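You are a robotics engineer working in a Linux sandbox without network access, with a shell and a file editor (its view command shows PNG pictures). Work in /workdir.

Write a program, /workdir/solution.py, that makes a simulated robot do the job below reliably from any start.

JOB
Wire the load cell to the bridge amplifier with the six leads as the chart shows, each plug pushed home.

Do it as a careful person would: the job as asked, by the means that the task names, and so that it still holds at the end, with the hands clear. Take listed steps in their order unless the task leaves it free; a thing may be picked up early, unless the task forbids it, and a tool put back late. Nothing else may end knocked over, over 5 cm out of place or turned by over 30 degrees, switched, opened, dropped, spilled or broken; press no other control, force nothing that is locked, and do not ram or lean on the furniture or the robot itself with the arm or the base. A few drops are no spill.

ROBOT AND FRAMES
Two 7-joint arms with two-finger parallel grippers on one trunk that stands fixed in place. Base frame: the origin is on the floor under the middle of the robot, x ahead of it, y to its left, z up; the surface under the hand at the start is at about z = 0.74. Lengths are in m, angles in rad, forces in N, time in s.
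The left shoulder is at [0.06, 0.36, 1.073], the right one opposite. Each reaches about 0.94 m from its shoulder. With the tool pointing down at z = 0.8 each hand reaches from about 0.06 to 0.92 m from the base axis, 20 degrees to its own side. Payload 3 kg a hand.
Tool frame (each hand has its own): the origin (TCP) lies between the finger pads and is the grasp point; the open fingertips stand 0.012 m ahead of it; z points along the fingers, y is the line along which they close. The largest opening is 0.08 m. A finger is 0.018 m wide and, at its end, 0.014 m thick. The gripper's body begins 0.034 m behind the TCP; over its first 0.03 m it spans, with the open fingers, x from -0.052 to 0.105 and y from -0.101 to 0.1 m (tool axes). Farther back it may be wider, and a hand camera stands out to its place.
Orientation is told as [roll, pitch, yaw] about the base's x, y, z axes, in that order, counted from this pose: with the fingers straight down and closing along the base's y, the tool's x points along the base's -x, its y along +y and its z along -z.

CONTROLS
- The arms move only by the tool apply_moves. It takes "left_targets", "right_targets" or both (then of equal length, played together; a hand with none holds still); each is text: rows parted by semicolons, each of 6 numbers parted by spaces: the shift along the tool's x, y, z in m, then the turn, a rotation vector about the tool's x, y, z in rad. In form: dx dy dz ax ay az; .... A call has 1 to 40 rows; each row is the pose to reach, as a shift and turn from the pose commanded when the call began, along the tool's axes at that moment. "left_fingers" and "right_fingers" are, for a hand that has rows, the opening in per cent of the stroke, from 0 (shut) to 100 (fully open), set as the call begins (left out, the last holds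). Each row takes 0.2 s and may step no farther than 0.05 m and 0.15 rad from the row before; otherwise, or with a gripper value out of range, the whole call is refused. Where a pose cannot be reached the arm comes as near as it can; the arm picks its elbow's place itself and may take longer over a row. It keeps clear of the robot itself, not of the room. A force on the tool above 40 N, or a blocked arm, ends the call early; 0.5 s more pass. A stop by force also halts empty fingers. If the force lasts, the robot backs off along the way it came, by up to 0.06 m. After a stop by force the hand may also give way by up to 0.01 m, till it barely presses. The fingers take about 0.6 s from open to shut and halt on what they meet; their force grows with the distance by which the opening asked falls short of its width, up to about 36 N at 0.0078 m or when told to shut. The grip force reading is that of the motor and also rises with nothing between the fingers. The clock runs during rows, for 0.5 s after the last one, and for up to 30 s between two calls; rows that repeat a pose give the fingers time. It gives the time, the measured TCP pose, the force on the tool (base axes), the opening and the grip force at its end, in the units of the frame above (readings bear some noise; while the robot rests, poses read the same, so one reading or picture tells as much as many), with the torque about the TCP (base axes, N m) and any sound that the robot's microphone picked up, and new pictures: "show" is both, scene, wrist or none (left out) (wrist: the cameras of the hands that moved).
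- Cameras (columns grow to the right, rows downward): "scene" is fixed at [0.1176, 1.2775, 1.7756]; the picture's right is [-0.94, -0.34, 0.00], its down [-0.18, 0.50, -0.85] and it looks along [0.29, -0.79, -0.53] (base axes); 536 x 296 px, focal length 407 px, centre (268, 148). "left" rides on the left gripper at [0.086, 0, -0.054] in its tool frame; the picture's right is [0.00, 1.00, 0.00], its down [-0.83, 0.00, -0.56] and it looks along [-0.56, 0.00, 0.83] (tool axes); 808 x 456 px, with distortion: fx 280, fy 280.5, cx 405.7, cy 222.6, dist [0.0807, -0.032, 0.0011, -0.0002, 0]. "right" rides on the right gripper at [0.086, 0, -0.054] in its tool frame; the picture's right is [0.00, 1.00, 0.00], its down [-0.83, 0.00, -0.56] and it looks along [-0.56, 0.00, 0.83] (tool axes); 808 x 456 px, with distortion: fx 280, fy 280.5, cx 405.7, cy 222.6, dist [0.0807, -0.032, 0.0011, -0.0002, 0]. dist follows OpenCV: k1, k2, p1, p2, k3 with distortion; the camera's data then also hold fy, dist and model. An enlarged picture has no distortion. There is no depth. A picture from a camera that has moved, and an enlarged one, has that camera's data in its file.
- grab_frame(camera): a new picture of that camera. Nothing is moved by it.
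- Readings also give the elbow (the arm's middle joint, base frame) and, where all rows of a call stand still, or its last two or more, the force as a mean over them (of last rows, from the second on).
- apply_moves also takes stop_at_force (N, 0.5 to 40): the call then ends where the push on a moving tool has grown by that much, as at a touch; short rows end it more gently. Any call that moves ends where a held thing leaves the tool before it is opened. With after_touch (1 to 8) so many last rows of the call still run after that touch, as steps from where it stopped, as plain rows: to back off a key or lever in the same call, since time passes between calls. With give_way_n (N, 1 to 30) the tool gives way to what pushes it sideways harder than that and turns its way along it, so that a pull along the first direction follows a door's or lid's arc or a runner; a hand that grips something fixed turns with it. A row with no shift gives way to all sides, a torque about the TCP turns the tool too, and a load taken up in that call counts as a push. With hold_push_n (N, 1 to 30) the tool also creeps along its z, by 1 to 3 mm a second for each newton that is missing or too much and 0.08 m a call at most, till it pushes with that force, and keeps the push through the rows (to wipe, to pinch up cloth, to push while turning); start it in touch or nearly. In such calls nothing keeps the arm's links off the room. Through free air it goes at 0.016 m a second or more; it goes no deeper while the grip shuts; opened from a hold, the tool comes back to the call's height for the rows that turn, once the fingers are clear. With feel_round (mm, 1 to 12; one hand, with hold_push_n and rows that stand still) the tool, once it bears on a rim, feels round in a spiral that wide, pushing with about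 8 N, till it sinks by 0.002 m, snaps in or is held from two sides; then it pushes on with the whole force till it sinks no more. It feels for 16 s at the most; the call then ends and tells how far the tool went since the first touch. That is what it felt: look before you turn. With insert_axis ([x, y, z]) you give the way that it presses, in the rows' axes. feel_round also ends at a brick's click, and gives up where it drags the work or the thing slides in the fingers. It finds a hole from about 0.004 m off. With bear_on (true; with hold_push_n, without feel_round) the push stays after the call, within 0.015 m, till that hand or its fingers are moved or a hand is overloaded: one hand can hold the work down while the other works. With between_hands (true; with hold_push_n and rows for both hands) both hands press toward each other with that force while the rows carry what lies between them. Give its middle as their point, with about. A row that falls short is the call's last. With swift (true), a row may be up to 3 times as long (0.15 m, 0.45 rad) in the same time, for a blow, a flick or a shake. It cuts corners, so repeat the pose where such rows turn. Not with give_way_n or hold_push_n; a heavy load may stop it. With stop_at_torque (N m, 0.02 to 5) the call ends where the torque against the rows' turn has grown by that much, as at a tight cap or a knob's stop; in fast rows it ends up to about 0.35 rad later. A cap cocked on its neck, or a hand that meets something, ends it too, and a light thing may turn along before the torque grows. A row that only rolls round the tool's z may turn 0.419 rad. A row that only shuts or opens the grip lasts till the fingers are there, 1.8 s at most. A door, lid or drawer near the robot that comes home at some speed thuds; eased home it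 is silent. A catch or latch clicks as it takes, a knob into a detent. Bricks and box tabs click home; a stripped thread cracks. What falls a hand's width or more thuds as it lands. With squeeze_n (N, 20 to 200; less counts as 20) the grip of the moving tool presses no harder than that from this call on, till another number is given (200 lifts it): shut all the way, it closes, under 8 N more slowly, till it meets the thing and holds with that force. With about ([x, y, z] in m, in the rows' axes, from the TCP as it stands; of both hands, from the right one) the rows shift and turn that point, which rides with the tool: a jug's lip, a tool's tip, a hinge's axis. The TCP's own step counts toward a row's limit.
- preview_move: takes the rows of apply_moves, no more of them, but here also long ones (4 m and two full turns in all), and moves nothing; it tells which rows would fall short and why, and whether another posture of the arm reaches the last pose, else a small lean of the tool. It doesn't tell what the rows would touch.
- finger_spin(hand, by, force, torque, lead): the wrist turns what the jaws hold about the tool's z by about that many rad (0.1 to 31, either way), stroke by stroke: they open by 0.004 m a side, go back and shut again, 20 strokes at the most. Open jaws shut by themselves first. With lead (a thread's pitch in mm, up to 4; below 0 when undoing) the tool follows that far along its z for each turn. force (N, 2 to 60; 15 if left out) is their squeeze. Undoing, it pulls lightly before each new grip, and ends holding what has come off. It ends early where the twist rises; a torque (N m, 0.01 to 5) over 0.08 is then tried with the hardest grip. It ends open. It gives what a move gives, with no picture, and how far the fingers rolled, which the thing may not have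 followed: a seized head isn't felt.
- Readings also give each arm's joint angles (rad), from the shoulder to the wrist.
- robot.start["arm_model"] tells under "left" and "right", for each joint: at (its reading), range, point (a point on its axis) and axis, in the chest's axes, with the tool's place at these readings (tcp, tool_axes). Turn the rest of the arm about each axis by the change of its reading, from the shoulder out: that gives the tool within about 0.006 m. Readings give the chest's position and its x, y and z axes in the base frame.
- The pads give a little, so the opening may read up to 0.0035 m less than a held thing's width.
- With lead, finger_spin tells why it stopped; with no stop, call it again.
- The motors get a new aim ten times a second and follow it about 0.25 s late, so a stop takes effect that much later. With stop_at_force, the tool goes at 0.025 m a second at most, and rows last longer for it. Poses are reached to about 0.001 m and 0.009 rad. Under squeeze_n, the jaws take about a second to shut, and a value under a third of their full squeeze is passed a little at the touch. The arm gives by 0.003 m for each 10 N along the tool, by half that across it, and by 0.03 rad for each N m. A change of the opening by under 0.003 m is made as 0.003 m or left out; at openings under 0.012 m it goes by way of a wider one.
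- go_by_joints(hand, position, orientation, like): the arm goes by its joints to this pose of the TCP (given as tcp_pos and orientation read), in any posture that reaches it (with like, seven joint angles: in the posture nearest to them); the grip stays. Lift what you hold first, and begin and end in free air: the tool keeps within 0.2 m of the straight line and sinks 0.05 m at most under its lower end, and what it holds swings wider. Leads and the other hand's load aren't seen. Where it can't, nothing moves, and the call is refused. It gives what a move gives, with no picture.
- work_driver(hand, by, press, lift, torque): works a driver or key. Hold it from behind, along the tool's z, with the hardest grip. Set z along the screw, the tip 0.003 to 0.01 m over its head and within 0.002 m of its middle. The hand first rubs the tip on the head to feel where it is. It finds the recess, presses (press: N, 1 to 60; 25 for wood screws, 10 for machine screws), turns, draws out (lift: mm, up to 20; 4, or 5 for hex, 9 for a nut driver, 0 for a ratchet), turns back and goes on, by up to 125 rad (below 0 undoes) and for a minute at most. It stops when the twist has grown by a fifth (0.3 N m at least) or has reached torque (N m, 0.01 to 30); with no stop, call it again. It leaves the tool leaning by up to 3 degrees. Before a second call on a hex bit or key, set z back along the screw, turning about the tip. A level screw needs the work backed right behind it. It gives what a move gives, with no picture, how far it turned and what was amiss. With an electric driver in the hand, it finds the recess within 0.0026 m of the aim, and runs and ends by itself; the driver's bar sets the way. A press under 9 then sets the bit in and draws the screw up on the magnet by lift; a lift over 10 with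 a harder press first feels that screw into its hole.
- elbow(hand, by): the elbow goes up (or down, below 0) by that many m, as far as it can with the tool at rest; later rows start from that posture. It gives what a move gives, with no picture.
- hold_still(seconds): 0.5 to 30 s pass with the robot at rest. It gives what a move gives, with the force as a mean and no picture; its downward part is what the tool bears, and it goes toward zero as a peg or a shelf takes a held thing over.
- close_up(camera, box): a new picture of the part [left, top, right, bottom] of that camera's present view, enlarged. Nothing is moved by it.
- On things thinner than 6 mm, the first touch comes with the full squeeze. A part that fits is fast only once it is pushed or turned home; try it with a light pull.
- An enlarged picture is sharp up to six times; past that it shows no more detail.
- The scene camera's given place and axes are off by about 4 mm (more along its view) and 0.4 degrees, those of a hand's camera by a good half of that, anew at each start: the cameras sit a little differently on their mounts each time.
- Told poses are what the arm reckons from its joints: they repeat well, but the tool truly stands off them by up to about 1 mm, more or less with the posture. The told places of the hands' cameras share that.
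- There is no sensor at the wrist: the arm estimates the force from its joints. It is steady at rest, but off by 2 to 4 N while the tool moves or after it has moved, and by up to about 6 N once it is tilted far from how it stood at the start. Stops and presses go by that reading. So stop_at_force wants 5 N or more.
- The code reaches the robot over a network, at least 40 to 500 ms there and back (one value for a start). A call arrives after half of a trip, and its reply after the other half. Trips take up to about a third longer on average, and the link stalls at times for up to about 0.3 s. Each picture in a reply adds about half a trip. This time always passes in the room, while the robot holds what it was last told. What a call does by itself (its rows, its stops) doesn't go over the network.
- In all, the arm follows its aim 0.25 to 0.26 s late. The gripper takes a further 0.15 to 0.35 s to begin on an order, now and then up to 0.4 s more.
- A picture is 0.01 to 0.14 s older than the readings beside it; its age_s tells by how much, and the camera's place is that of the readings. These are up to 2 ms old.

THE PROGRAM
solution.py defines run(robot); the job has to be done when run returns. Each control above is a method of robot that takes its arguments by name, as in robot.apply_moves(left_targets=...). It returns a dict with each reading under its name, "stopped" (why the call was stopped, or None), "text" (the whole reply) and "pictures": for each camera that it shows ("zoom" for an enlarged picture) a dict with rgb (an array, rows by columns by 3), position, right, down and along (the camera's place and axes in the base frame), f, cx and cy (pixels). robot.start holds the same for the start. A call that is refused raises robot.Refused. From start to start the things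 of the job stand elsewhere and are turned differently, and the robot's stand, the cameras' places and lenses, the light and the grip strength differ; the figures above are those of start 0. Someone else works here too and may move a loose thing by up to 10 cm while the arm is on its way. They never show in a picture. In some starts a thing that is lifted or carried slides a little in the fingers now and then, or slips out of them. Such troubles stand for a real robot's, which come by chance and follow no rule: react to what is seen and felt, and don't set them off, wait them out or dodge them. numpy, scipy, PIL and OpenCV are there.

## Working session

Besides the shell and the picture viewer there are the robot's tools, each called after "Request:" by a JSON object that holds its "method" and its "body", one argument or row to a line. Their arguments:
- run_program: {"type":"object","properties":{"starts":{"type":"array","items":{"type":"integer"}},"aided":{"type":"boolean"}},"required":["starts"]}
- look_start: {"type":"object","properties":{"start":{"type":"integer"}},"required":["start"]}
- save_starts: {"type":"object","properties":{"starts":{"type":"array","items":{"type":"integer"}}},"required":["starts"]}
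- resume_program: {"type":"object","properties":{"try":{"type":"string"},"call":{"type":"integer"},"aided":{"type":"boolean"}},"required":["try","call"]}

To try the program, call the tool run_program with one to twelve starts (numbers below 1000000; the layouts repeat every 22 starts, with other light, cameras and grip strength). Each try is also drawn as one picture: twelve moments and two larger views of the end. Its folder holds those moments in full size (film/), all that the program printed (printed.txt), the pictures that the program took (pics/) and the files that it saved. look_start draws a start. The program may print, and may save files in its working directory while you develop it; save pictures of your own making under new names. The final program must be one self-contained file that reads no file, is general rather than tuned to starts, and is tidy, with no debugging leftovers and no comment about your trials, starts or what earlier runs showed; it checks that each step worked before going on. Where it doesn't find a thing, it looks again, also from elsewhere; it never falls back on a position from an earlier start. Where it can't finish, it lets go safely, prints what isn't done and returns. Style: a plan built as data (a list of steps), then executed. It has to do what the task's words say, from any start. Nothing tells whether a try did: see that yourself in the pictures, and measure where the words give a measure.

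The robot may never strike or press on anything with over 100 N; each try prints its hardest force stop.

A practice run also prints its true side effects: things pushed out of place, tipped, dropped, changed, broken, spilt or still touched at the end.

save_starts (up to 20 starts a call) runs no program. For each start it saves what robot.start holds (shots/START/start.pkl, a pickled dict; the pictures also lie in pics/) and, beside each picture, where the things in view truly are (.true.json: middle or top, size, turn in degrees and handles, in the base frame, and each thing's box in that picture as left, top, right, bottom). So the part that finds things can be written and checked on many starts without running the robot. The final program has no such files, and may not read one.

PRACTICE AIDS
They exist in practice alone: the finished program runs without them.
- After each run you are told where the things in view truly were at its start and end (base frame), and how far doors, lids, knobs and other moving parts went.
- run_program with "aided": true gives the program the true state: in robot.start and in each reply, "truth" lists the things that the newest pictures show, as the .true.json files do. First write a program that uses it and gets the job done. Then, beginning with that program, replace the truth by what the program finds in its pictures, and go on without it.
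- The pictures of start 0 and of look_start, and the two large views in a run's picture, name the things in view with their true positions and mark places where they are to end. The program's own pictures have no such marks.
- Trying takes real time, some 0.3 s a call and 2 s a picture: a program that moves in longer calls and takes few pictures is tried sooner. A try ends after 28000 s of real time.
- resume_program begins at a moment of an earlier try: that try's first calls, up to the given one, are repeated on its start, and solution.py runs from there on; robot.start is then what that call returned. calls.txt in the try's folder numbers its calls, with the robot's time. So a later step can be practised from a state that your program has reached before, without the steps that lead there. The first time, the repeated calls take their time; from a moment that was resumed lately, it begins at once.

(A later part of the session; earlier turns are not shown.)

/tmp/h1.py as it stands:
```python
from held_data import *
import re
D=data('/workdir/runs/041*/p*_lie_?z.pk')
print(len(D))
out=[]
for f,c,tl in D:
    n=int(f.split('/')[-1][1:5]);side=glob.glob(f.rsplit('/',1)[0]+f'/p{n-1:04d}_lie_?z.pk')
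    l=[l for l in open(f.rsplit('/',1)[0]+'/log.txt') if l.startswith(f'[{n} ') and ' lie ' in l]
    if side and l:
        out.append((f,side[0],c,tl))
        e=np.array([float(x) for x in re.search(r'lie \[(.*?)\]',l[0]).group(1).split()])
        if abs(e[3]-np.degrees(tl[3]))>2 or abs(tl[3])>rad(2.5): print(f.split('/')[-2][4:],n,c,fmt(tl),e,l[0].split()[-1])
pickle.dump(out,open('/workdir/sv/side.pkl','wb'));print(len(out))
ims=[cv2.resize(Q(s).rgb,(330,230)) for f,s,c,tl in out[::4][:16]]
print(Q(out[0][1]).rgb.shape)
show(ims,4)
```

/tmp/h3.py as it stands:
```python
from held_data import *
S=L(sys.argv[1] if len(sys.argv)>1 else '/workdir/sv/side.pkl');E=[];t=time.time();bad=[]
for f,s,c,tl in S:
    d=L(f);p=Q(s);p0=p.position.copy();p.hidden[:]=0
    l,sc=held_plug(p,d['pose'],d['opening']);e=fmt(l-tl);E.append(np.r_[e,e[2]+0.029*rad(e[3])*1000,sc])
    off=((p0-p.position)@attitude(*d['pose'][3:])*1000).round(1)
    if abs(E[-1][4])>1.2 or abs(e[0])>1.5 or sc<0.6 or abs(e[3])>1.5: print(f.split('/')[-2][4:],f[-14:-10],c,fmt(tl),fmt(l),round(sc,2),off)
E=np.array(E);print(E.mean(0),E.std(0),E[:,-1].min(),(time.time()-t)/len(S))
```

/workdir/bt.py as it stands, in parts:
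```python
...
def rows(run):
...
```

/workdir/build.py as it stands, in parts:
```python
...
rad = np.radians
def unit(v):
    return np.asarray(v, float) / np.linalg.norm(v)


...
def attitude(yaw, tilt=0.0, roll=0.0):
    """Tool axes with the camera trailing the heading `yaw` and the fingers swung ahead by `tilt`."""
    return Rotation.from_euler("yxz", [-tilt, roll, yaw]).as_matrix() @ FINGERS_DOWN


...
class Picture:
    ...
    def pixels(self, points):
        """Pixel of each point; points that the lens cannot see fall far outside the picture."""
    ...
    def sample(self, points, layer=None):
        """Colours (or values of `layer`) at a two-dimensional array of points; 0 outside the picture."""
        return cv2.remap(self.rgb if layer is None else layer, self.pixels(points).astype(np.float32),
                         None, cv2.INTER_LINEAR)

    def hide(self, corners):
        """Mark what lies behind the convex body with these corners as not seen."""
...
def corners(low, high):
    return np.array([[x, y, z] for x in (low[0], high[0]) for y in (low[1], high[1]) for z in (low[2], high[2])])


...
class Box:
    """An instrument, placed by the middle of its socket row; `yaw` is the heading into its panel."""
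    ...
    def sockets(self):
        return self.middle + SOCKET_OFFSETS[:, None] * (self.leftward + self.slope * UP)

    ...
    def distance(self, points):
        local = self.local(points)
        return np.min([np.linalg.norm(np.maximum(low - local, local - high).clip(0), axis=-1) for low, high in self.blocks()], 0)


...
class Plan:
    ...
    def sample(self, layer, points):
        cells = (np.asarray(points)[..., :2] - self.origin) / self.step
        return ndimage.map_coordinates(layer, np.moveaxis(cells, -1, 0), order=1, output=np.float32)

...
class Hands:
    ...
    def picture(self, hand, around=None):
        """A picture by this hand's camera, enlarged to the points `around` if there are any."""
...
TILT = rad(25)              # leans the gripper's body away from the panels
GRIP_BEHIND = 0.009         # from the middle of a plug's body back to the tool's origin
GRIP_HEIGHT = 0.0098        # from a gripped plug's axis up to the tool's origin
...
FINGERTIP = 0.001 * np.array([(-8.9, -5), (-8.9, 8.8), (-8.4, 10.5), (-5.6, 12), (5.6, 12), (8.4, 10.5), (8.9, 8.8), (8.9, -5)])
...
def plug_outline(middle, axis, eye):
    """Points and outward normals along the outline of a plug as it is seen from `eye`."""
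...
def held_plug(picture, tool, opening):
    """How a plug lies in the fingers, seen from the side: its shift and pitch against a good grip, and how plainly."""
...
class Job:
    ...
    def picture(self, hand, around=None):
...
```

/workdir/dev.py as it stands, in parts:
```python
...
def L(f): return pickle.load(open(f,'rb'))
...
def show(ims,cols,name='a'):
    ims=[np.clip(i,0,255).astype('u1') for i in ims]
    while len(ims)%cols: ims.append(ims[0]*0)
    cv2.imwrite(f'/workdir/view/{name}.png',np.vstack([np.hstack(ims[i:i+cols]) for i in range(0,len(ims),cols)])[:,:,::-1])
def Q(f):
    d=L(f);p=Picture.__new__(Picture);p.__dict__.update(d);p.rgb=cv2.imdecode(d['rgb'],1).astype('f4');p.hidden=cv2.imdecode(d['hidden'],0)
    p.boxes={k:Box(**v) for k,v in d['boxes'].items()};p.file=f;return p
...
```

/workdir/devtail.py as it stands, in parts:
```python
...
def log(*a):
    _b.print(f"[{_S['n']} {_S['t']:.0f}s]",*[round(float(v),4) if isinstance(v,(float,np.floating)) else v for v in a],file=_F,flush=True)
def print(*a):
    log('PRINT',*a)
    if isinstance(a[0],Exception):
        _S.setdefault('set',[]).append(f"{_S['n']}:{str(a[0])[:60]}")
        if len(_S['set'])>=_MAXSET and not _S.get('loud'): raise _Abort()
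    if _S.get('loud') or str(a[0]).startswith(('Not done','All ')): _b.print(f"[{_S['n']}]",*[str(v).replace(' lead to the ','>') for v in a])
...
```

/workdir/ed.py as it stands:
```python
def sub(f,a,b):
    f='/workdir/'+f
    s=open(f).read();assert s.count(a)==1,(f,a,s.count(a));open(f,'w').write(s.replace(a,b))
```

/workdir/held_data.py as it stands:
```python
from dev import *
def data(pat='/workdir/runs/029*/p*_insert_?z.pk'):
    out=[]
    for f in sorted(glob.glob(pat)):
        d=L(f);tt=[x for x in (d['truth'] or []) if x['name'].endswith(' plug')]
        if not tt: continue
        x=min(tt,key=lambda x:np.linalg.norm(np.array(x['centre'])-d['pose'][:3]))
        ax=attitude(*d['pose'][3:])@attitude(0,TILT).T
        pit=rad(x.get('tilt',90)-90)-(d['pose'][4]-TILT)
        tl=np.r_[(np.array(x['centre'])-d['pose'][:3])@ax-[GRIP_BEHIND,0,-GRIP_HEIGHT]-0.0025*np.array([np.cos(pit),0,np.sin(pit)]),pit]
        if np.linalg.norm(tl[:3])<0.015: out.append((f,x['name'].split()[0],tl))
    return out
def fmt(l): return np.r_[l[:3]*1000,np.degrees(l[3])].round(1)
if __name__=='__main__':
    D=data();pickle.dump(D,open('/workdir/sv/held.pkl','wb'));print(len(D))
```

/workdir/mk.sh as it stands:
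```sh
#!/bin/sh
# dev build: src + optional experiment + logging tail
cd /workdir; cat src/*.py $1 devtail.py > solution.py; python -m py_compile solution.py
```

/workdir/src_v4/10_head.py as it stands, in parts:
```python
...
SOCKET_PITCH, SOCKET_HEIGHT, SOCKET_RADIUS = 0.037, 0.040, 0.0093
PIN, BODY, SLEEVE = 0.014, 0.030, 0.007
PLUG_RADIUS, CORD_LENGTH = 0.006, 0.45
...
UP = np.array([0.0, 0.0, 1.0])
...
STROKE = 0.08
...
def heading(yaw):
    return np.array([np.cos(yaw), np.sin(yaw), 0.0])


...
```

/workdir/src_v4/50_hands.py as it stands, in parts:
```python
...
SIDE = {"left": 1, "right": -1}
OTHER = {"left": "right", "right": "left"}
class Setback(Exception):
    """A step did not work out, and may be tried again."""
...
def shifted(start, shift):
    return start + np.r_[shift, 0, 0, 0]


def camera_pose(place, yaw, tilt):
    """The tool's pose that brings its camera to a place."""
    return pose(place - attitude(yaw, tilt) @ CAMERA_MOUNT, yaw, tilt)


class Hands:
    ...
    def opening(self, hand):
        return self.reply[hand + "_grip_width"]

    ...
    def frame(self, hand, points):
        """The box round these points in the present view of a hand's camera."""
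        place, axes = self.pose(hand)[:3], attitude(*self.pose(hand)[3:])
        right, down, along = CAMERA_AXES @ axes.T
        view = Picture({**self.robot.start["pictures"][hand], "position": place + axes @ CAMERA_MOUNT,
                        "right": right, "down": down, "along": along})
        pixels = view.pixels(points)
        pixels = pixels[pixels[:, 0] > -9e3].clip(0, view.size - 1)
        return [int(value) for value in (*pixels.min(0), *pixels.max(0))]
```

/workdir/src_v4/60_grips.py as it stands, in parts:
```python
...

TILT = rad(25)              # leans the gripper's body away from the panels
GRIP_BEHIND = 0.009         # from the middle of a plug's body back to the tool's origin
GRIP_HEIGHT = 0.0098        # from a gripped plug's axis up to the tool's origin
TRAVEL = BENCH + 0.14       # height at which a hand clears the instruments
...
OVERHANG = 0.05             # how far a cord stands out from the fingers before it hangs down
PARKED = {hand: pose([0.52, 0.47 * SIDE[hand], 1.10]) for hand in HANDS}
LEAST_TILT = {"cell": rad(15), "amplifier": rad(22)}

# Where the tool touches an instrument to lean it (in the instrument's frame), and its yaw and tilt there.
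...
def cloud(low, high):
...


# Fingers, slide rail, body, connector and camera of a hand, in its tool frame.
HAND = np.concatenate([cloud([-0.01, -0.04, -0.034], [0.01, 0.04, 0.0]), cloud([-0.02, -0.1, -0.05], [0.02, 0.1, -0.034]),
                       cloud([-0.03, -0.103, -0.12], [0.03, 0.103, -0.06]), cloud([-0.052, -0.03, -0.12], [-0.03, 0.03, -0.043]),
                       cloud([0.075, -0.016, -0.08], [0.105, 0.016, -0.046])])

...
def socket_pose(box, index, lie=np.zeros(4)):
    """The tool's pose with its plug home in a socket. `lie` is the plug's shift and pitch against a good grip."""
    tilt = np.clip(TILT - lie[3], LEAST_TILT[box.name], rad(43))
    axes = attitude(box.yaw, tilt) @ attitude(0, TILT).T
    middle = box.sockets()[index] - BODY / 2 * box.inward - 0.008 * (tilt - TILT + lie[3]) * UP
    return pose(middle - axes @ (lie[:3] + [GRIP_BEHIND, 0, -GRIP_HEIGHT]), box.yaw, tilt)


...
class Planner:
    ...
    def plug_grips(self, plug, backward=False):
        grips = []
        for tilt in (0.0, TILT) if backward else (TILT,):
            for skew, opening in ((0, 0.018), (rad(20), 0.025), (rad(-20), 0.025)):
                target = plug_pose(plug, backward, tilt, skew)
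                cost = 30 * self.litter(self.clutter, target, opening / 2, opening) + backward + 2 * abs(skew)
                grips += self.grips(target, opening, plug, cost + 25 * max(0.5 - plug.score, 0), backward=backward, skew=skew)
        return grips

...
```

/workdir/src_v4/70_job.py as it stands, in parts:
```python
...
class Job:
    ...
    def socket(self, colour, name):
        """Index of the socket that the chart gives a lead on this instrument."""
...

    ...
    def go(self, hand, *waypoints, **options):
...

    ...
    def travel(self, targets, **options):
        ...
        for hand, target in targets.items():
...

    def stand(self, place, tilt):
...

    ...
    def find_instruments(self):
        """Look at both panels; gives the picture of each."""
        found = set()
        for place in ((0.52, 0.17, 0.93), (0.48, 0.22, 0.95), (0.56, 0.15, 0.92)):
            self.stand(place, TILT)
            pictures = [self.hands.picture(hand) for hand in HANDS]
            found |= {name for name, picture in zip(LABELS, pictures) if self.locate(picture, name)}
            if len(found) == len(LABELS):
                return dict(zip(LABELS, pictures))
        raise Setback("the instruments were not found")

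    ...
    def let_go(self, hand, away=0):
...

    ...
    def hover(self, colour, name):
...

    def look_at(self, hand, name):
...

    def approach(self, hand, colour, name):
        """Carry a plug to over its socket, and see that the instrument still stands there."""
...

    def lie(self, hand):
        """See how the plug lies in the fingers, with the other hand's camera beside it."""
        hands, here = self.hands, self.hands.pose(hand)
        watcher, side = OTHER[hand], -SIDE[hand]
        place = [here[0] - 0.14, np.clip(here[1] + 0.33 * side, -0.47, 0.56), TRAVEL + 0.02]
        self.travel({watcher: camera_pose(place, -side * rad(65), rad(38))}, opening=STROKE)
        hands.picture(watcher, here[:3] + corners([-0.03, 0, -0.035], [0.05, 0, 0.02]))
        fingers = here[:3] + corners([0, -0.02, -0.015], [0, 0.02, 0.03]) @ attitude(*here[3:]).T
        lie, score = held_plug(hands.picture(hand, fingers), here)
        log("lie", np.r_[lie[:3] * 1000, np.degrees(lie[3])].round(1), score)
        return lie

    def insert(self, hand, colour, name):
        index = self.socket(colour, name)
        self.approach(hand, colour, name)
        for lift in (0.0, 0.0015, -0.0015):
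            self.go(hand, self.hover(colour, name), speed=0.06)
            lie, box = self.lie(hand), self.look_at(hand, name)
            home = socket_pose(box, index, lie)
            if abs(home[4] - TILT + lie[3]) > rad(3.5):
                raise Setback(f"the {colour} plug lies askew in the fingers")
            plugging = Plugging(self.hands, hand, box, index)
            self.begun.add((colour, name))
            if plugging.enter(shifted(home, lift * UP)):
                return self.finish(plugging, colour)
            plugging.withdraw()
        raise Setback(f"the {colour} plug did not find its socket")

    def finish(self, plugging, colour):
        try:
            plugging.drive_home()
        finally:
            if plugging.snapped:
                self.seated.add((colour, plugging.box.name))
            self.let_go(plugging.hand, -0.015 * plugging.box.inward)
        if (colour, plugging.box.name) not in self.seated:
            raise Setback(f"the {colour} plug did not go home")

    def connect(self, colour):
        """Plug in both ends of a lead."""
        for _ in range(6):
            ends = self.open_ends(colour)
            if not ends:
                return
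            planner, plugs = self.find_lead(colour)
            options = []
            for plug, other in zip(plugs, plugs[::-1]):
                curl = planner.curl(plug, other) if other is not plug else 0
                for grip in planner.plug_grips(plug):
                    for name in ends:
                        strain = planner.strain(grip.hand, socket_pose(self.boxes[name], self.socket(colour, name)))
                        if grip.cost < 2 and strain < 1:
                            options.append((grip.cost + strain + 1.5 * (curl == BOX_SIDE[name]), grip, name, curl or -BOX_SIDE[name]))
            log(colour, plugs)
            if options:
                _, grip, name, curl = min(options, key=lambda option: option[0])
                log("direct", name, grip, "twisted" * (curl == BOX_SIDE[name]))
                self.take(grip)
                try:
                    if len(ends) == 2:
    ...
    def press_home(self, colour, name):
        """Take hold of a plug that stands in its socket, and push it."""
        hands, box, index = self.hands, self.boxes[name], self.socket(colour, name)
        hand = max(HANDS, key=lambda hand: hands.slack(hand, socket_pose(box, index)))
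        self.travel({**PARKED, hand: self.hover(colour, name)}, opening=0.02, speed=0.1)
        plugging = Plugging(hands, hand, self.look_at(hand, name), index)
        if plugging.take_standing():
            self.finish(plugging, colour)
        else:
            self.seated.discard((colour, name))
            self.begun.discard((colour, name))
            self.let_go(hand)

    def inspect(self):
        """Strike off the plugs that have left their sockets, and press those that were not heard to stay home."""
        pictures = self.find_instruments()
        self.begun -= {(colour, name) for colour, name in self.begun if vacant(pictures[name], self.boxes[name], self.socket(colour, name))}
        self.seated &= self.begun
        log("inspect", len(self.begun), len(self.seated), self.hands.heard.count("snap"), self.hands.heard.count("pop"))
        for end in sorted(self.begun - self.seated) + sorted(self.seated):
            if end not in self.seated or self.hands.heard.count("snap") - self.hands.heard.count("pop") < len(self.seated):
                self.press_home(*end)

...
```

```bash
cd /workdir && cat > hview.py <<'E'
from held_data import *
def overlay(p,tool,opening):
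    p.hidden[:]=0;l,sc=held_plug(p,tool,opening)
    ax=attitude(*tool[3:]);lv=attitude(0,TILT)@ax.T
    m=tool[:3]+(l[:3]+[GRIP_BEHIND,0,-GRIP_HEIGHT])@lv;a=np.cos(l[3])*lv[0]+np.sin(l[3])*lv[2]
    im=(p.rgb*1.4).clip(0,255).astype('u1').copy()
    side=np.sign((p.position-tool[:3])@ax[:,1])*ax[:,1]
    tip=tool[:3]+FINGERTIP@ax[:,::2].T+(opening/2+0.014)*side
    for u in p.pixels(np.r_[plug_outline(m,a,p.position)[0],np.linspace(tip[:-1],tip[1:],5).reshape(-1,3)]): cv2.circle(im,tuple(u.round().astype(int)),3,(255,0,255),-1)
    im=cv2.resize(im[::-1,::-1],(600,338));cv2.putText(im,f"{fmt(l)} {sc:.2f}",(5,20),0,0.6,(255,255,0),2);return im
if __name__=='__main__':
    S=L('/workdir/sv/side.pkl');ims=[]
    for k in sys.argv[1:]:
        f,s,c,tl=[x for x in S if k in x[0]][0];d=L(f);ims.append(overlay(Q(s),d['pose'],d['opening']))
    show(ims,2)
E
python hview.py start1/p0148 start10/p0259 start20/p0404 start21/p0580
```

```text
(no output)
```

View /workdir/view/a.png

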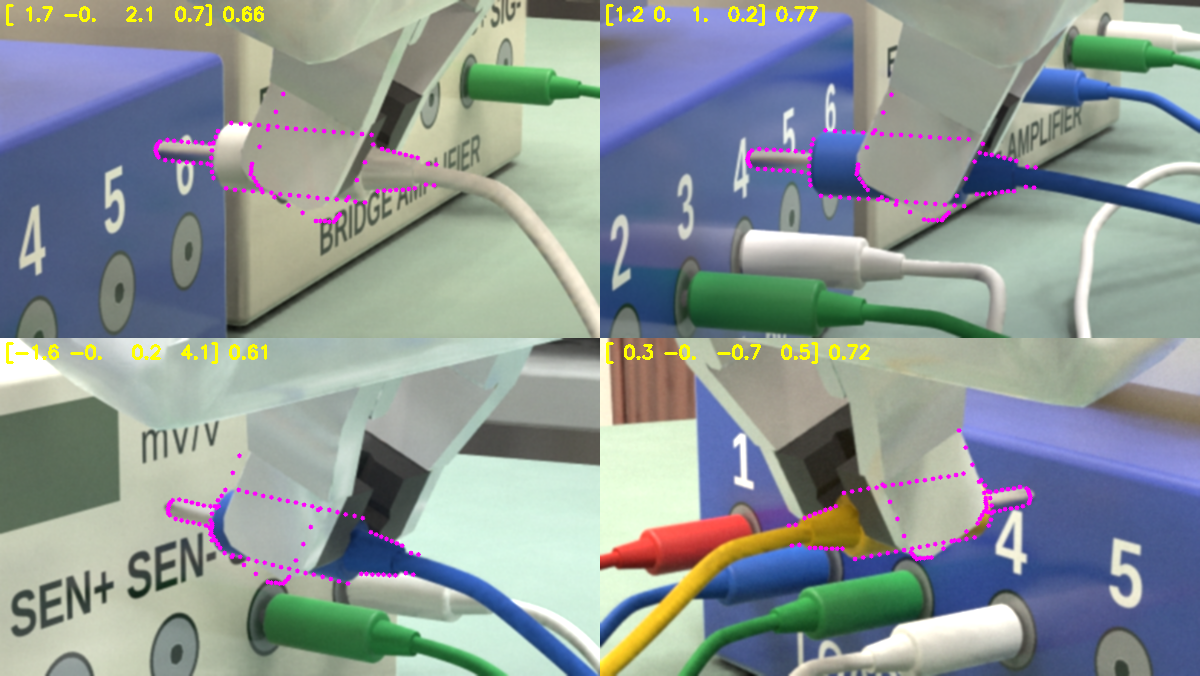

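```bash
cd /workdir && cat > src/65_held.py <<'E'
# ---------------------------------------------------------------- a plug between the fingers

# In the tool frame, y towards the viewer: the outer face of the near fingertip, and the edges of the two dark pads.
FINGERTIP = 0.001 * np.array([(x, 19.3, z) for x, z in ((-8.9, -5), (-8.9, 9.3), (-6, 12), (6, 12), (8.9, 9.3), (8.9, -5))])
PAD_EDGES = 0.001 * np.array([((9, 14.6, -5.6), (9, 14.6, 8)), ((9, -14.6, -5.6), (9, -14.6, 0)),
                              ((9, -14.6, -5.6), (7, -14.6, -5.6)), ((7, -14.6, -5.6), (5, -14.6, -5.6))])

# Places along a plug's pin, body, sleeve and cord, and the radius at each.
PROFILE = 0.001 * np.r_[np.linspace((17.5, 1.85), (26, 1.85), 7), np.linspace((-13.5, 6), (13.5, 6), 16),
                        np.linspace((-15.7, 3.8), (-22.5, 2.7), 7), [(-24.5, 1.8), (-26, 1.8)]]


def outline_contrast(picture, points, normals, shifts):
    """How plainly the picture has edges along an outline, for each of its shifts."""
    moved = points + shifts[:, None]
    inner, outer = (np.log(picture.sample(moved + gap * normals) + 12) for gap in (-0.0003, 0.0003))
    contrast = np.tanh(np.linalg.norm(inner - outer, axis=-1) / 0.3)
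    return np.where(picture.sample(moved, picture.hidden) > 0, 0.45, contrast).mean(1)


def spread(first, second, reaches, step):
    """Shifts on a grid along two directions."""
    a, b = np.meshgrid(*(np.arange(-reach, reach + step / 2, step) for reach in reaches))
    return a.reshape(-1, 1) * first + b.reshape(-1, 1) * second


def tie_to_fingers(picture, tool):
    """Shift a picture of the other hand till that hand's fingers are where its arm has them; hide the near one."""
    axes = attitude(*tool[3:])
    sight = picture.position - tool[:3]
    axes = axes * [1, np.sign(sight @ axes[:, 1]), 1]
    first, last = (tool[:3] + np.r_[ends, PAD_EDGES[:, i]] @ axes.T for i, ends in enumerate((FINGERTIP[:-1], FINGERTIP[1:])))
    normals = np.tile([unit(np.cross(run, sight)) for run in last - first], (6, 1))
    shifts = spread(axes[:, 0], axes[:, 2], (0.004, 0.004), 0.00015)
    scores = outline_contrast(picture, np.linspace(first, last, 8)[1:-1].reshape(-1, 3), normals, shifts)
    picture.position = picture.position - shifts[np.argmax(scores - ((shifts / 0.015) ** 2).sum(1))]
    finger = np.r_[FINGERTIP, FINGERTIP - [0, 0, 0.02]] * [1.07, 1, 1.05]
    picture.hide(tool[:3] + np.r_[finger, finger - [0, 0.014, 0]] @ axes.T)


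def plug_outline(middle, axis, eye):
    """Points and outward normals along the outline of a plug that is seen from the side and a little behind."""
    across = unit(np.cross(axis, middle - eye))
    flanks = np.array([across, -across])[:, None]
    turn = np.linspace(0.7, np.pi - 0.7, 8)[:, None]
    ends = [middle + along * axis + radius * (np.cos(turn) * across + np.sin(turn) * bulge)
            for along, radius, bulge in ((0.0146, 0.0055, np.cross(axis, across)), (0.0263, 0.00185, axis))]
    points = np.concatenate([*(middle + PROFILE[:, :1] * axis + PROFILE[:, 1:] * flanks), *ends])
    return points, np.concatenate([*np.repeat(flanks, len(PROFILE), 1), *[0.5 * np.cos(turn) * across + axis] * 2])


def held_plug(picture, tool):
    """How a plug lies in the fingers, seen from the side: its shift and pitch against a good grip, and how plainly."""
    picture.rgb = cv2.GaussianBlur(picture.rgb, (0, 0), 1.2)
    tie_to_fingers(picture, tool)
    ahead, _, up = level = attitude(0, TILT) @ attitude(*tool[3:]).T
    middle = tool[:3] + GRIP_BEHIND * ahead - GRIP_HEIGHT * up
    best = (0, np.zeros(3), 0.0)
    for pitches, reaches, step in ((np.arange(-30, 30.1, 1.2), (0.008, 0.004), 0.0004), (np.arange(-1.5, 1.6, 0.25), (0.0008, 0.0006), 0.0001)):
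        shifts = best[1] + spread(ahead, up, reaches, step)
        for pitch in best[2] + rad(pitches):
            outline = plug_outline(middle, np.cos(pitch) * ahead + np.sin(pitch) * up, picture.position)
            scores = outline_contrast(picture, *outline, shifts)
            if scores.max() > best[0]:
                best = scores.max(), shifts[scores.argmax()], pitch
    return np.r_[level @ best[1], best[2]], best[0]


E
sed -i "s/held_plug(p,d\['pose'\],d\['opening'\])/held_plug(p,d['pose'])/" /tmp/h3.py; sed -i "s/held_plug(p,tool,opening)/held_plug(p,tool)/; s/    tip=tool.*/    tip=tool[:3]+FINGERTIP@np.array([ax[:,0],side,ax[:,2]])/" hview.py; python /tmp/h3.py; cp /tmp/h3.py hside.py; cp /tmp/h1.py hlist.py
```

```text
start1 0497 yellow [ 1.  -0.6 -1.1  0.2] [ 0.8  0.  -0.1  0.7] 0.75 [-1.2  0.   0.3]
start21 0499 red [ 1.4 -1.6  0.5  0.1] [ 1.   0.  -1.1 -0. ] 0.79 [-0.6  0.   0. ]
start21 0580 yellow [-0.3 -0.9  1.   0.1] [ 0.3  0.  -0.6  0.5] 0.72 [-0.4 -0.   0.1]
[-0.6379  0.1636  0.1348  0.1773  0.2246  0.7258] [0.4677 0.502  0.5487 0.3541 0.5863 0.0458] 0.6424170732498169 0.5858333580421679
```

```bash
cd /workdir && cat > src/68_plugging.py <<'E'
# ---------------------------------------------------------------- pushing a plug home

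PUSH = 8.5                                      # less than it takes to shift the amplifier
TWIST = rad([6, 11, 6, 0, -6, -11, -6, 0])
ROOMY_TILT = rad(36)                            # keeps the gripper's body wholly in front of a panel


class Plugging:
    """One plug's way into its socket.

    Pushed straight, a plug goes so stiffly that the light amplifier would slide off. So it is twisted to and fro
    about its pin under a gentle push, while the hand gives way sideways.
    """

    def __init__(self, hands, hand, box, index):
        self.hands, self.hand, self.box, self.index = hands, hand, box, index
        self.socket = box.sockets()[index]
        self.axes = np.array([box.inward, box.leftward, UP])
        self.snaps, self.unloaded = hands.heard.count("snap"), hands.force(hand)

    @property
    def pose(self):
        return self.hands.pose(self.hand)

    @property
    def snapped(self):
        return self.hands.heard.count("snap") > self.snaps

    @property
    def push(self):
        return self.axes @ (self.unloaded - self.hands.force(self.hand))

    def move(self, *waypoints, **options):
        if not self.hands.move(self.hand, *waypoints, **options):
            raise Setback("a move was stopped: " + self.hands.reply["stopped"])

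    def settle(self, target):
        """Close in on a pose, against the friction in the joints."""
        for share in (1, 0.7):
            self.move(self.pose + share * (target - self.pose), speed=0.006)
        self.unloaded = self.hands.force(self.hand)

    def twisting(self, step):
        """Poses that make a step (inward, leftward, up) while they roll the plug to and fro."""
        start, poses = self.pose, []
        for share, angle in zip(np.linspace(0.3, 1, len(TWIST)), TWIST):
            place = self.socket + Rotation.from_rotvec(angle * self.box.inward).apply(start[:3] - self.socket)
            poses.append(pose(place + share * np.dot(step, self.axes), start[3], start[4], start[5] + angle))
        return poses

    def cramped(self, poses):
        return min(self.box.distance(p[:3] + 0.002 * self.box.inward + HAND @ attitude(*p[3:]).T).min() for p in poses) < 0.0005

    def feed(self, home):
        """Work the plug on towards `home`; tells whether it is far enough in to be let go."""
        trace = []
        for _ in range(22):
            (gap, _, low), (push, aside, _) = self.axes @ (home - self.pose)[:3], self.push
            trace.append(f"{gap*1000:.1f}:{push:.0f}")
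            if self.snapped or gap < -0.005 or gap > PIN - 0.003 and push > 7:
                break
            advance = np.clip(0.0005 * (PUSH + 1 - push), -0.001, 0.002)
            poses = self.twisting([advance, -0.0002 * aside * (push > 4), 0.6 * (low + 0.0003)])
            if self.cramped(poses):
                log("  push", *trace, "CRAMPED")
                return gap < 0.007
            self.move(*poses if gap < PIN - 0.003 else poses[-1:])
        log("  push", *trace, "SNAP" if self.snapped else "NO", self.push.round(1), low)
        return self.snapped

    def enter(self, home):
        """Bring the pin into the hole and feed it; tells whether it is far enough in to be let go."""
        inward = self.box.inward
        self.move(shifted(home, 0.02 * UP - (PIN + 0.008) * inward), shifted(home, -(PIN + 0.007) * inward), speed=0.05)
        self.settle(shifted(home, -(PIN + 0.004) * inward))
        self.move(shifted(home, (0.002 - PIN) * inward), speed=0.012)
        return self.feed(home)

    def take_anew(self):
        """Grip a plug that stands in the socket and feed it; tells whether there was one."""
        home = socket_pose(self.box, self.index) + pose([0, 0, 0], tilt=ROOMY_TILT - TILT)
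        grip = shifted(home, -0.004 * self.box.inward - 0.001 * UP)
        self.move(opening=0.018)
        self.move(shifted(grip, (self.pose - grip)[2] / 2 * UP), grip, speed=0.02)
        self.settle(grip)
        self.move(opening=0)
        found = self.hands.opening(self.hand) > 0.009
        if found:
            self.feed(home)
        return found

    def withdraw(self, home):
        """Work the pin out again, but rather leave it than drag the instrument along."""
        for _ in range(14):
            if (home - self.pose)[:3] @ self.box.inward > PIN + 0.002:
                return
            self.move(*self.twisting([-np.clip(0.0005 * (PUSH + self.push[0]), 0, 0.004), 0, 0]))
        self.move(opening=0.02)
        raise Setback("a plug sticks in its socket")


E
python - <<'E'
from ed import sub
f='src/70_job.py'
s=open(f).read()
a=s.index('    def lie(self, hand):');b=s.index('    def connect(self, colour):')
s=s[:a]+'''    def lie(self, hand):
        """See how the plug lies in the fingers, with the other hand's camera beside it."""
        hands, here = self.hands, self.hands.pose(hand)
        watcher, side = OTHER[hand], -SIDE[hand]
        for behind in (0.125, 0.15):
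            place = here[:3] - behind * heading(here[3]) + 0.32 * heading(here[3] + side * np.pi / 2)
            place = [place[0], max(place[1], RIGHTMOST), TRAVEL + 0.02]
            self.travel({watcher: camera_pose(place, here[3] - side * rad(65), rad(38))}, opening=STROKE)
            lie, score = held_plug(hands.picture(watcher, here[:3] + corners([-0.035, 0, -0.035], [0.05, 0, 0.02])), here)
            log("lie", np.r_[lie[:3] * 1000, np.degrees(lie[3])].round(1), score)
            if score > 0.58:
                return lie
        raise Setback("the plug does not show in the fingers")

    def insert(self, hand, colour, name):
        index = self.socket(colour, name)
        self.approach(hand, colour, name)
        for lift in (0.0, 0.0012, -0.0012):
            self.go(hand, self.hover(colour, name), speed=0.06)
            lie, box = self.lie(hand), self.look_at(hand, name)
            if not rad(17) < TILT - lie[3] < rad(45):
                raise Setback(f"the {colour} plug lies askew in the fingers")
            plugging, home = Plugging(self.hands, hand, box, index), shifted(socket_pose(box, index, lie), lift * UP)
            self.begun.add((colour, name))
            if plugging.enter(home):
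                return self.finish(plugging, colour)
            plugging.withdraw(home)
        raise Setback(f"the {colour} plug did not go into its socket")

    def finish(self, plugging, colour):
        """See that a plug that stands in its socket goes home, and let go of it."""
        end = colour, plugging.box.name
        self.seated.discard(end)
        try:
            if not plugging.snapped and not plugging.take_anew():
                self.begun.discard(end)
        finally:
            if plugging.snapped:
                self.seated.add(end)
            self.let_go(plugging.hand, -0.015 * plugging.box.inward)
        if end in self.begun - self.seated:
            raise Setback(f"the {colour} plug did not go home")

'''+s[b:]
a=s.index('        plugging = Plugging(hands, hand, self.look_at(hand, name), index)');b=s.index('    def inspect(self):')
s=s[:a]+'''        self.finish(Plugging(hands, hand, self.look_at(hand, name), index), colour)

'''+s[b:]
open(f,'w').write(s)
sub(f,'self.stand(place, TILT)','self.stand(place, rad(25))')
sub(f,'''                        strain = planner.strain(grip.hand, socket_pose(self.boxes[name], self.socket(colour, name)))
                        if grip.cost < 2 and strain < 1:''','''                        home = socket_pose(self.boxes[name], self.socket(colour, name))
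                        strain = planner.strain(grip.hand, home)
                        if grip.cost < 2 and strain < 1 and (grip.hand == "right" or home[1] > RIGHTMOST + 0.29):''')
g='src/60_grips.py'
sub(g,'TILT = rad(25) ','TILT = rad(30) ')
sub(g,'GRIP_HEIGHT = 0.0098 ','GRIP_HEIGHT = 0.0101 ')
sub(g,'LEAST_TILT = {"cell": rad(15), "amplifier": rad(22)}\n','')
sub(g,'PARKED = {','RIGHTMOST = -0.47           # keeps a low hand away from the oven\nPARKED = {')
sub(g,'''    tilt = np.clip(TILT - lie[3], LEAST_TILT[box.name], rad(43))
    axes = attitude(box.yaw, tilt) @ attitude(0, TILT).T
    middle = box.sockets()[index] - BODY / 2 * box.inward - 0.008 * (tilt - TILT + lie[3]) * UP
    return pose(middle - axes @ (lie[:3] + [GRIP_BEHIND, 0, -GRIP_HEIGHT]), box.yaw, tilt)''','''    axes = attitude(box.yaw, TILT - lie[3]) @ attitude(0, TILT).T
    middle = box.sockets()[index] - BODY / 2 * box.inward
    return pose(middle - axes @ (lie[:3] + [GRIP_BEHIND, 0, -GRIP_HEIGHT]), box.yaw, TILT - lie[3])''')
sub(g,'for tilt in (0.0, TILT) if backward','for tilt in (0.0, rad(25)) if backward')
sub('src/10_head.py','0.014, 0.030, 0.007','0.013, 0.030, 0.008')
sub('src/50_hands.py','''        return [int(value) for value in (*pixels.min(0), *pixels.max(0))]''','''        return [int(value) for value in (*pixels.min(0), *pixels.max(0))]''')
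E
./mk.sh; cat > /tmp/c.py <<'E'
from dev import *
b=Box('amplifier',np.array([0.75,-0.2,0.78]),0.0)
class H: 
    heard=''
    def force(s,h): return np.zeros(3)
    def pose(s,h): return s.p
h=H()
for idx in (2,5):
  for lx,lz,lp in ((0,0,0),(-1,0,0),(-3,0,0),(-4,1,0),(0,0,1),(0,0,2),(1,0,4),(0,0,8),(0,0,12),(-3,1,4),(-3,1,-6)):
    home=socket_pose(b,idx,np.array([lx/1000,0,lz/1000,rad(lp)]));p=Plugging(h,'right',b,idx);g=None
    for gap in np.arange(14,-5,-0.5):
        h.p=shifted(home,-gap/1000*b.inward)
        if p.cramped(p.twisting([0.0015,0,0])): g=gap;break
    print(idx,lx,lz,lp,g)
E
python /tmp/c.py
```

```text
2 0 0 0 3.0
2 -1 0 0 4.0
2 -3 0 0 6.0
2 -4 1 0 7.0
2 0 0 1 4.5
2 0 0 2 5.5
2 1 0 4 7.0
2 0 0 8 13.0
2 0 0 12 14.0
2 -3 1 4 11.0
2 -3 1 -6 -1.5
5 0 0 0 3.0
5 -1 0 0 4.0
5 -3 0 0 6.0
5 -4 1 0 7.0
5 0 0 1 4.5
5 0 0 2 5.5
5 1 0 4 7.0
5 0 0 8 13.0
5 0 0 12 14.0
5 -3 1 4 11.0
5 -3 1 -6 -1.5
```

```bash
cd /workdir && cat > t_exp.py <<'E'
def run(robot):
    job=Job(robot);h=job.hands
    job.travel({'right':pose([0.55,-0.12,1.05],rad(90),0),'left':camera_pose([0.55,0.20,1.07],rad(-90),rad(56))},opening=0.04)
    h.picture('left',h.pose('right')[:3]+corners([-0.11,0,-0.02],[0.11,0,0.11]))
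    job.travel({'right':pose([0.55,-0.12,1.05],rad(90),rad(60))},opening=0.04)
    h.picture('left',h.pose('right')[:3]+corners([-0.11,0,-0.03],[0.11,0,0.10]))
E
./mk.sh t_exp.py
```

```text
(no output)
```

Request:
{"method": "run_program", "body": {
  "starts": [2],
  "aided": true
}}

```text
start 2: the program ran to its end; ended at 8 s after 4 calls; force stops 0; side effects: none; picture: runs/046_start2/film.png
truly, at the start (base frame, m): red lead middle [0.674, 0.193, 0.742]; red plug middle [0.64, 0.331, 0.746], turned 26.0 degrees; red plug middle [0.686, 0.335, 0.746], turned -179.0 degrees; blue lead middle [0.546, -0.29, 0.742]; blue plug middle [0.544, -0.149, 0.746], turned 10.0 degrees; blue plug middle [0.589, -0.155, 0.746], turned 168.0 degrees; green lead middle [0.663, -0.084, 0.742]; green plug middle [0.62, 0.051, 0.746], turned -176.0 degrees; green plug middle [0.666, 0.058, 0.746], turned -177.0 degrees; white lead middle [0.651, -0.378, 0.742]; white plug middle [0.619, -0.24, 0.746], turned 180.0 degrees; white plug middle [0.665, -0.237, 0.746], turned 178.0 degrees; yellow lead middle [0.505, 0.222, 0.742]; yellow plug middle [0.437, 0.347, 0.746], turned -173.0 degrees; yellow plug middle [0.481, 0.362, 0.746], turned 25.0 degrees; black lead middle [0.481, -0.077, 0.742]
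truly, at the end (base frame, m): red lead middle [0.674, 0.193, 0.742]; red plug middle [0.64, 0.331, 0.746], turned 26.0 degrees; red plug middle [0.686, 0.335, 0.746], turned -179.0 degrees; blue lead middle [0.546, -0.29, 0.742]; blue plug middle [0.544, -0.149, 0.746], turned 10.0 degrees; blue plug middle [0.589, -0.155, 0.746], turned 168.0 degrees; green lead middle [0.663, -0.084, 0.742]; green plug middle [0.62, 0.051, 0.746], turned -176.0 degrees; green plug middle [0.666, 0.058, 0.746], turned -177.0 degrees; white lead middle [0.651, -0.378, 0.742]; white plug middle [0.619, -0.24, 0.746], turned 180.0 degrees; white plug middle [0.665, -0.237, 0.746], turned 178.0 degrees; yellow lead middle [0.505, 0.222, 0.742]; yellow plug middle [0.437, 0.347, 0.746], turned -173.0 degrees; yellow plug middle [0.481, 0.362, 0.746], turned 25.0 degrees; black lead middle [0.481, -0.077, 0.742]
0 seated 0 0 None
```

```bash
cd /workdir && cat > /tmp/g.py <<'E'
from dev import *
from bt import rows
run=sorted(glob.glob('/workdir/runs/*_start2'))[-1].split('/')[-1];R=rows(run);ims=[]
for k,f in enumerate(sorted(glob.glob(f'/workdir/runs/{run}/p*.pk'))):
    p=Q(f);n=int(f.split('/')[-1][1:5]);t=R[[m for m in R if m<=n][-1]]['right']['pose'];ax=attitude(*t[3:]);st=0.0002
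    ys=np.arange(-0.11,0.11,st)
    if k==0: vs=np.arange(-0.09,-0.01,st);g=np.stack(np.broadcast_arrays(-0.052,ys[None],vs[:,None]),-1)
    else: vs=np.arange(-0.07,0.01,st);g=np.stack(np.broadcast_arrays(vs[:,None],ys[None],-0.0452),-1)
    im=(255*(p.sample(t[:3]+g@ax.T)/255)**0.6).astype('u1').copy()
    for y in range(0,1100,50):
        for v in range(0,400,50): cv2.circle(im,(y,v),3 if y==550 else 1,(255,0,255),-1)
    ims.append(im)
show(ims,1)
E
python /tmp/g.py
```

```text
(no output)
```

View /workdir/view/a.png

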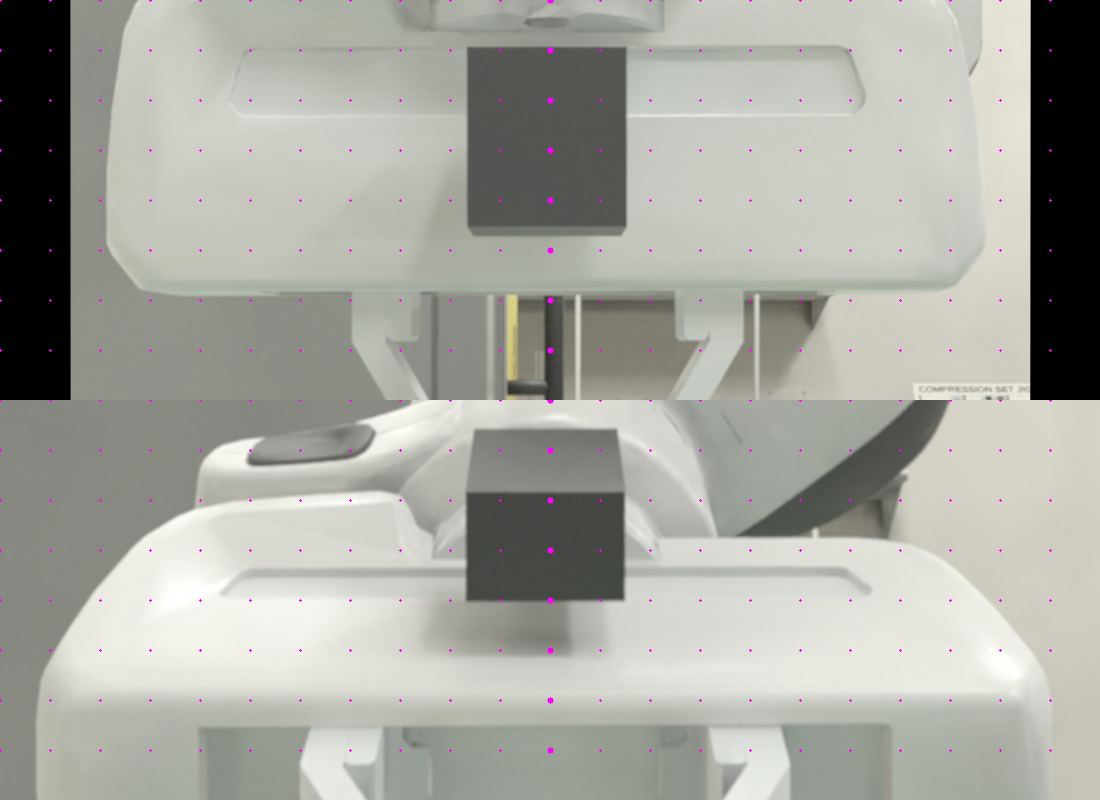

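```bash
cd /workdir && python - <<'E'
from ed import sub
g='src/60_grips.py'
sub(g,'''cloud([-0.052, -0.03, -0.12], [-0.03, 0.03, -0.043]),
                       cloud([0.075, -0.016, -0.08], [0.105, 0.016, -0.046])])''','''cloud([-0.052, -0.016, -0.08], [-0.03, 0.016, -0.044]),
                       cloud([0.075, -0.016, -0.08], [0.105, 0.016, -0.046]), cloud([-0.052, -0.03, -0.12], [-0.03, 0.03, -0.09])])''')
sub(g,'# Fingers, slide rail, body, connector and camera of a hand','# Fingers, slide rail, body, connector, camera and flange of a hand')
E
python /tmp/c.py | head -11; ./mk.sh
```

```text
2 0 0 0 None
2 -1 0 0 None
2 -3 0 0 -4.0
2 -4 1 0 -3.0
2 0 0 1 None
2 0 0 2 -4.5
2 1 0 4 -3.0
2 0 0 8 12.5
2 0 0 12 14.0
2 -3 1 4 10.0
2 -3 1 -6 None
```

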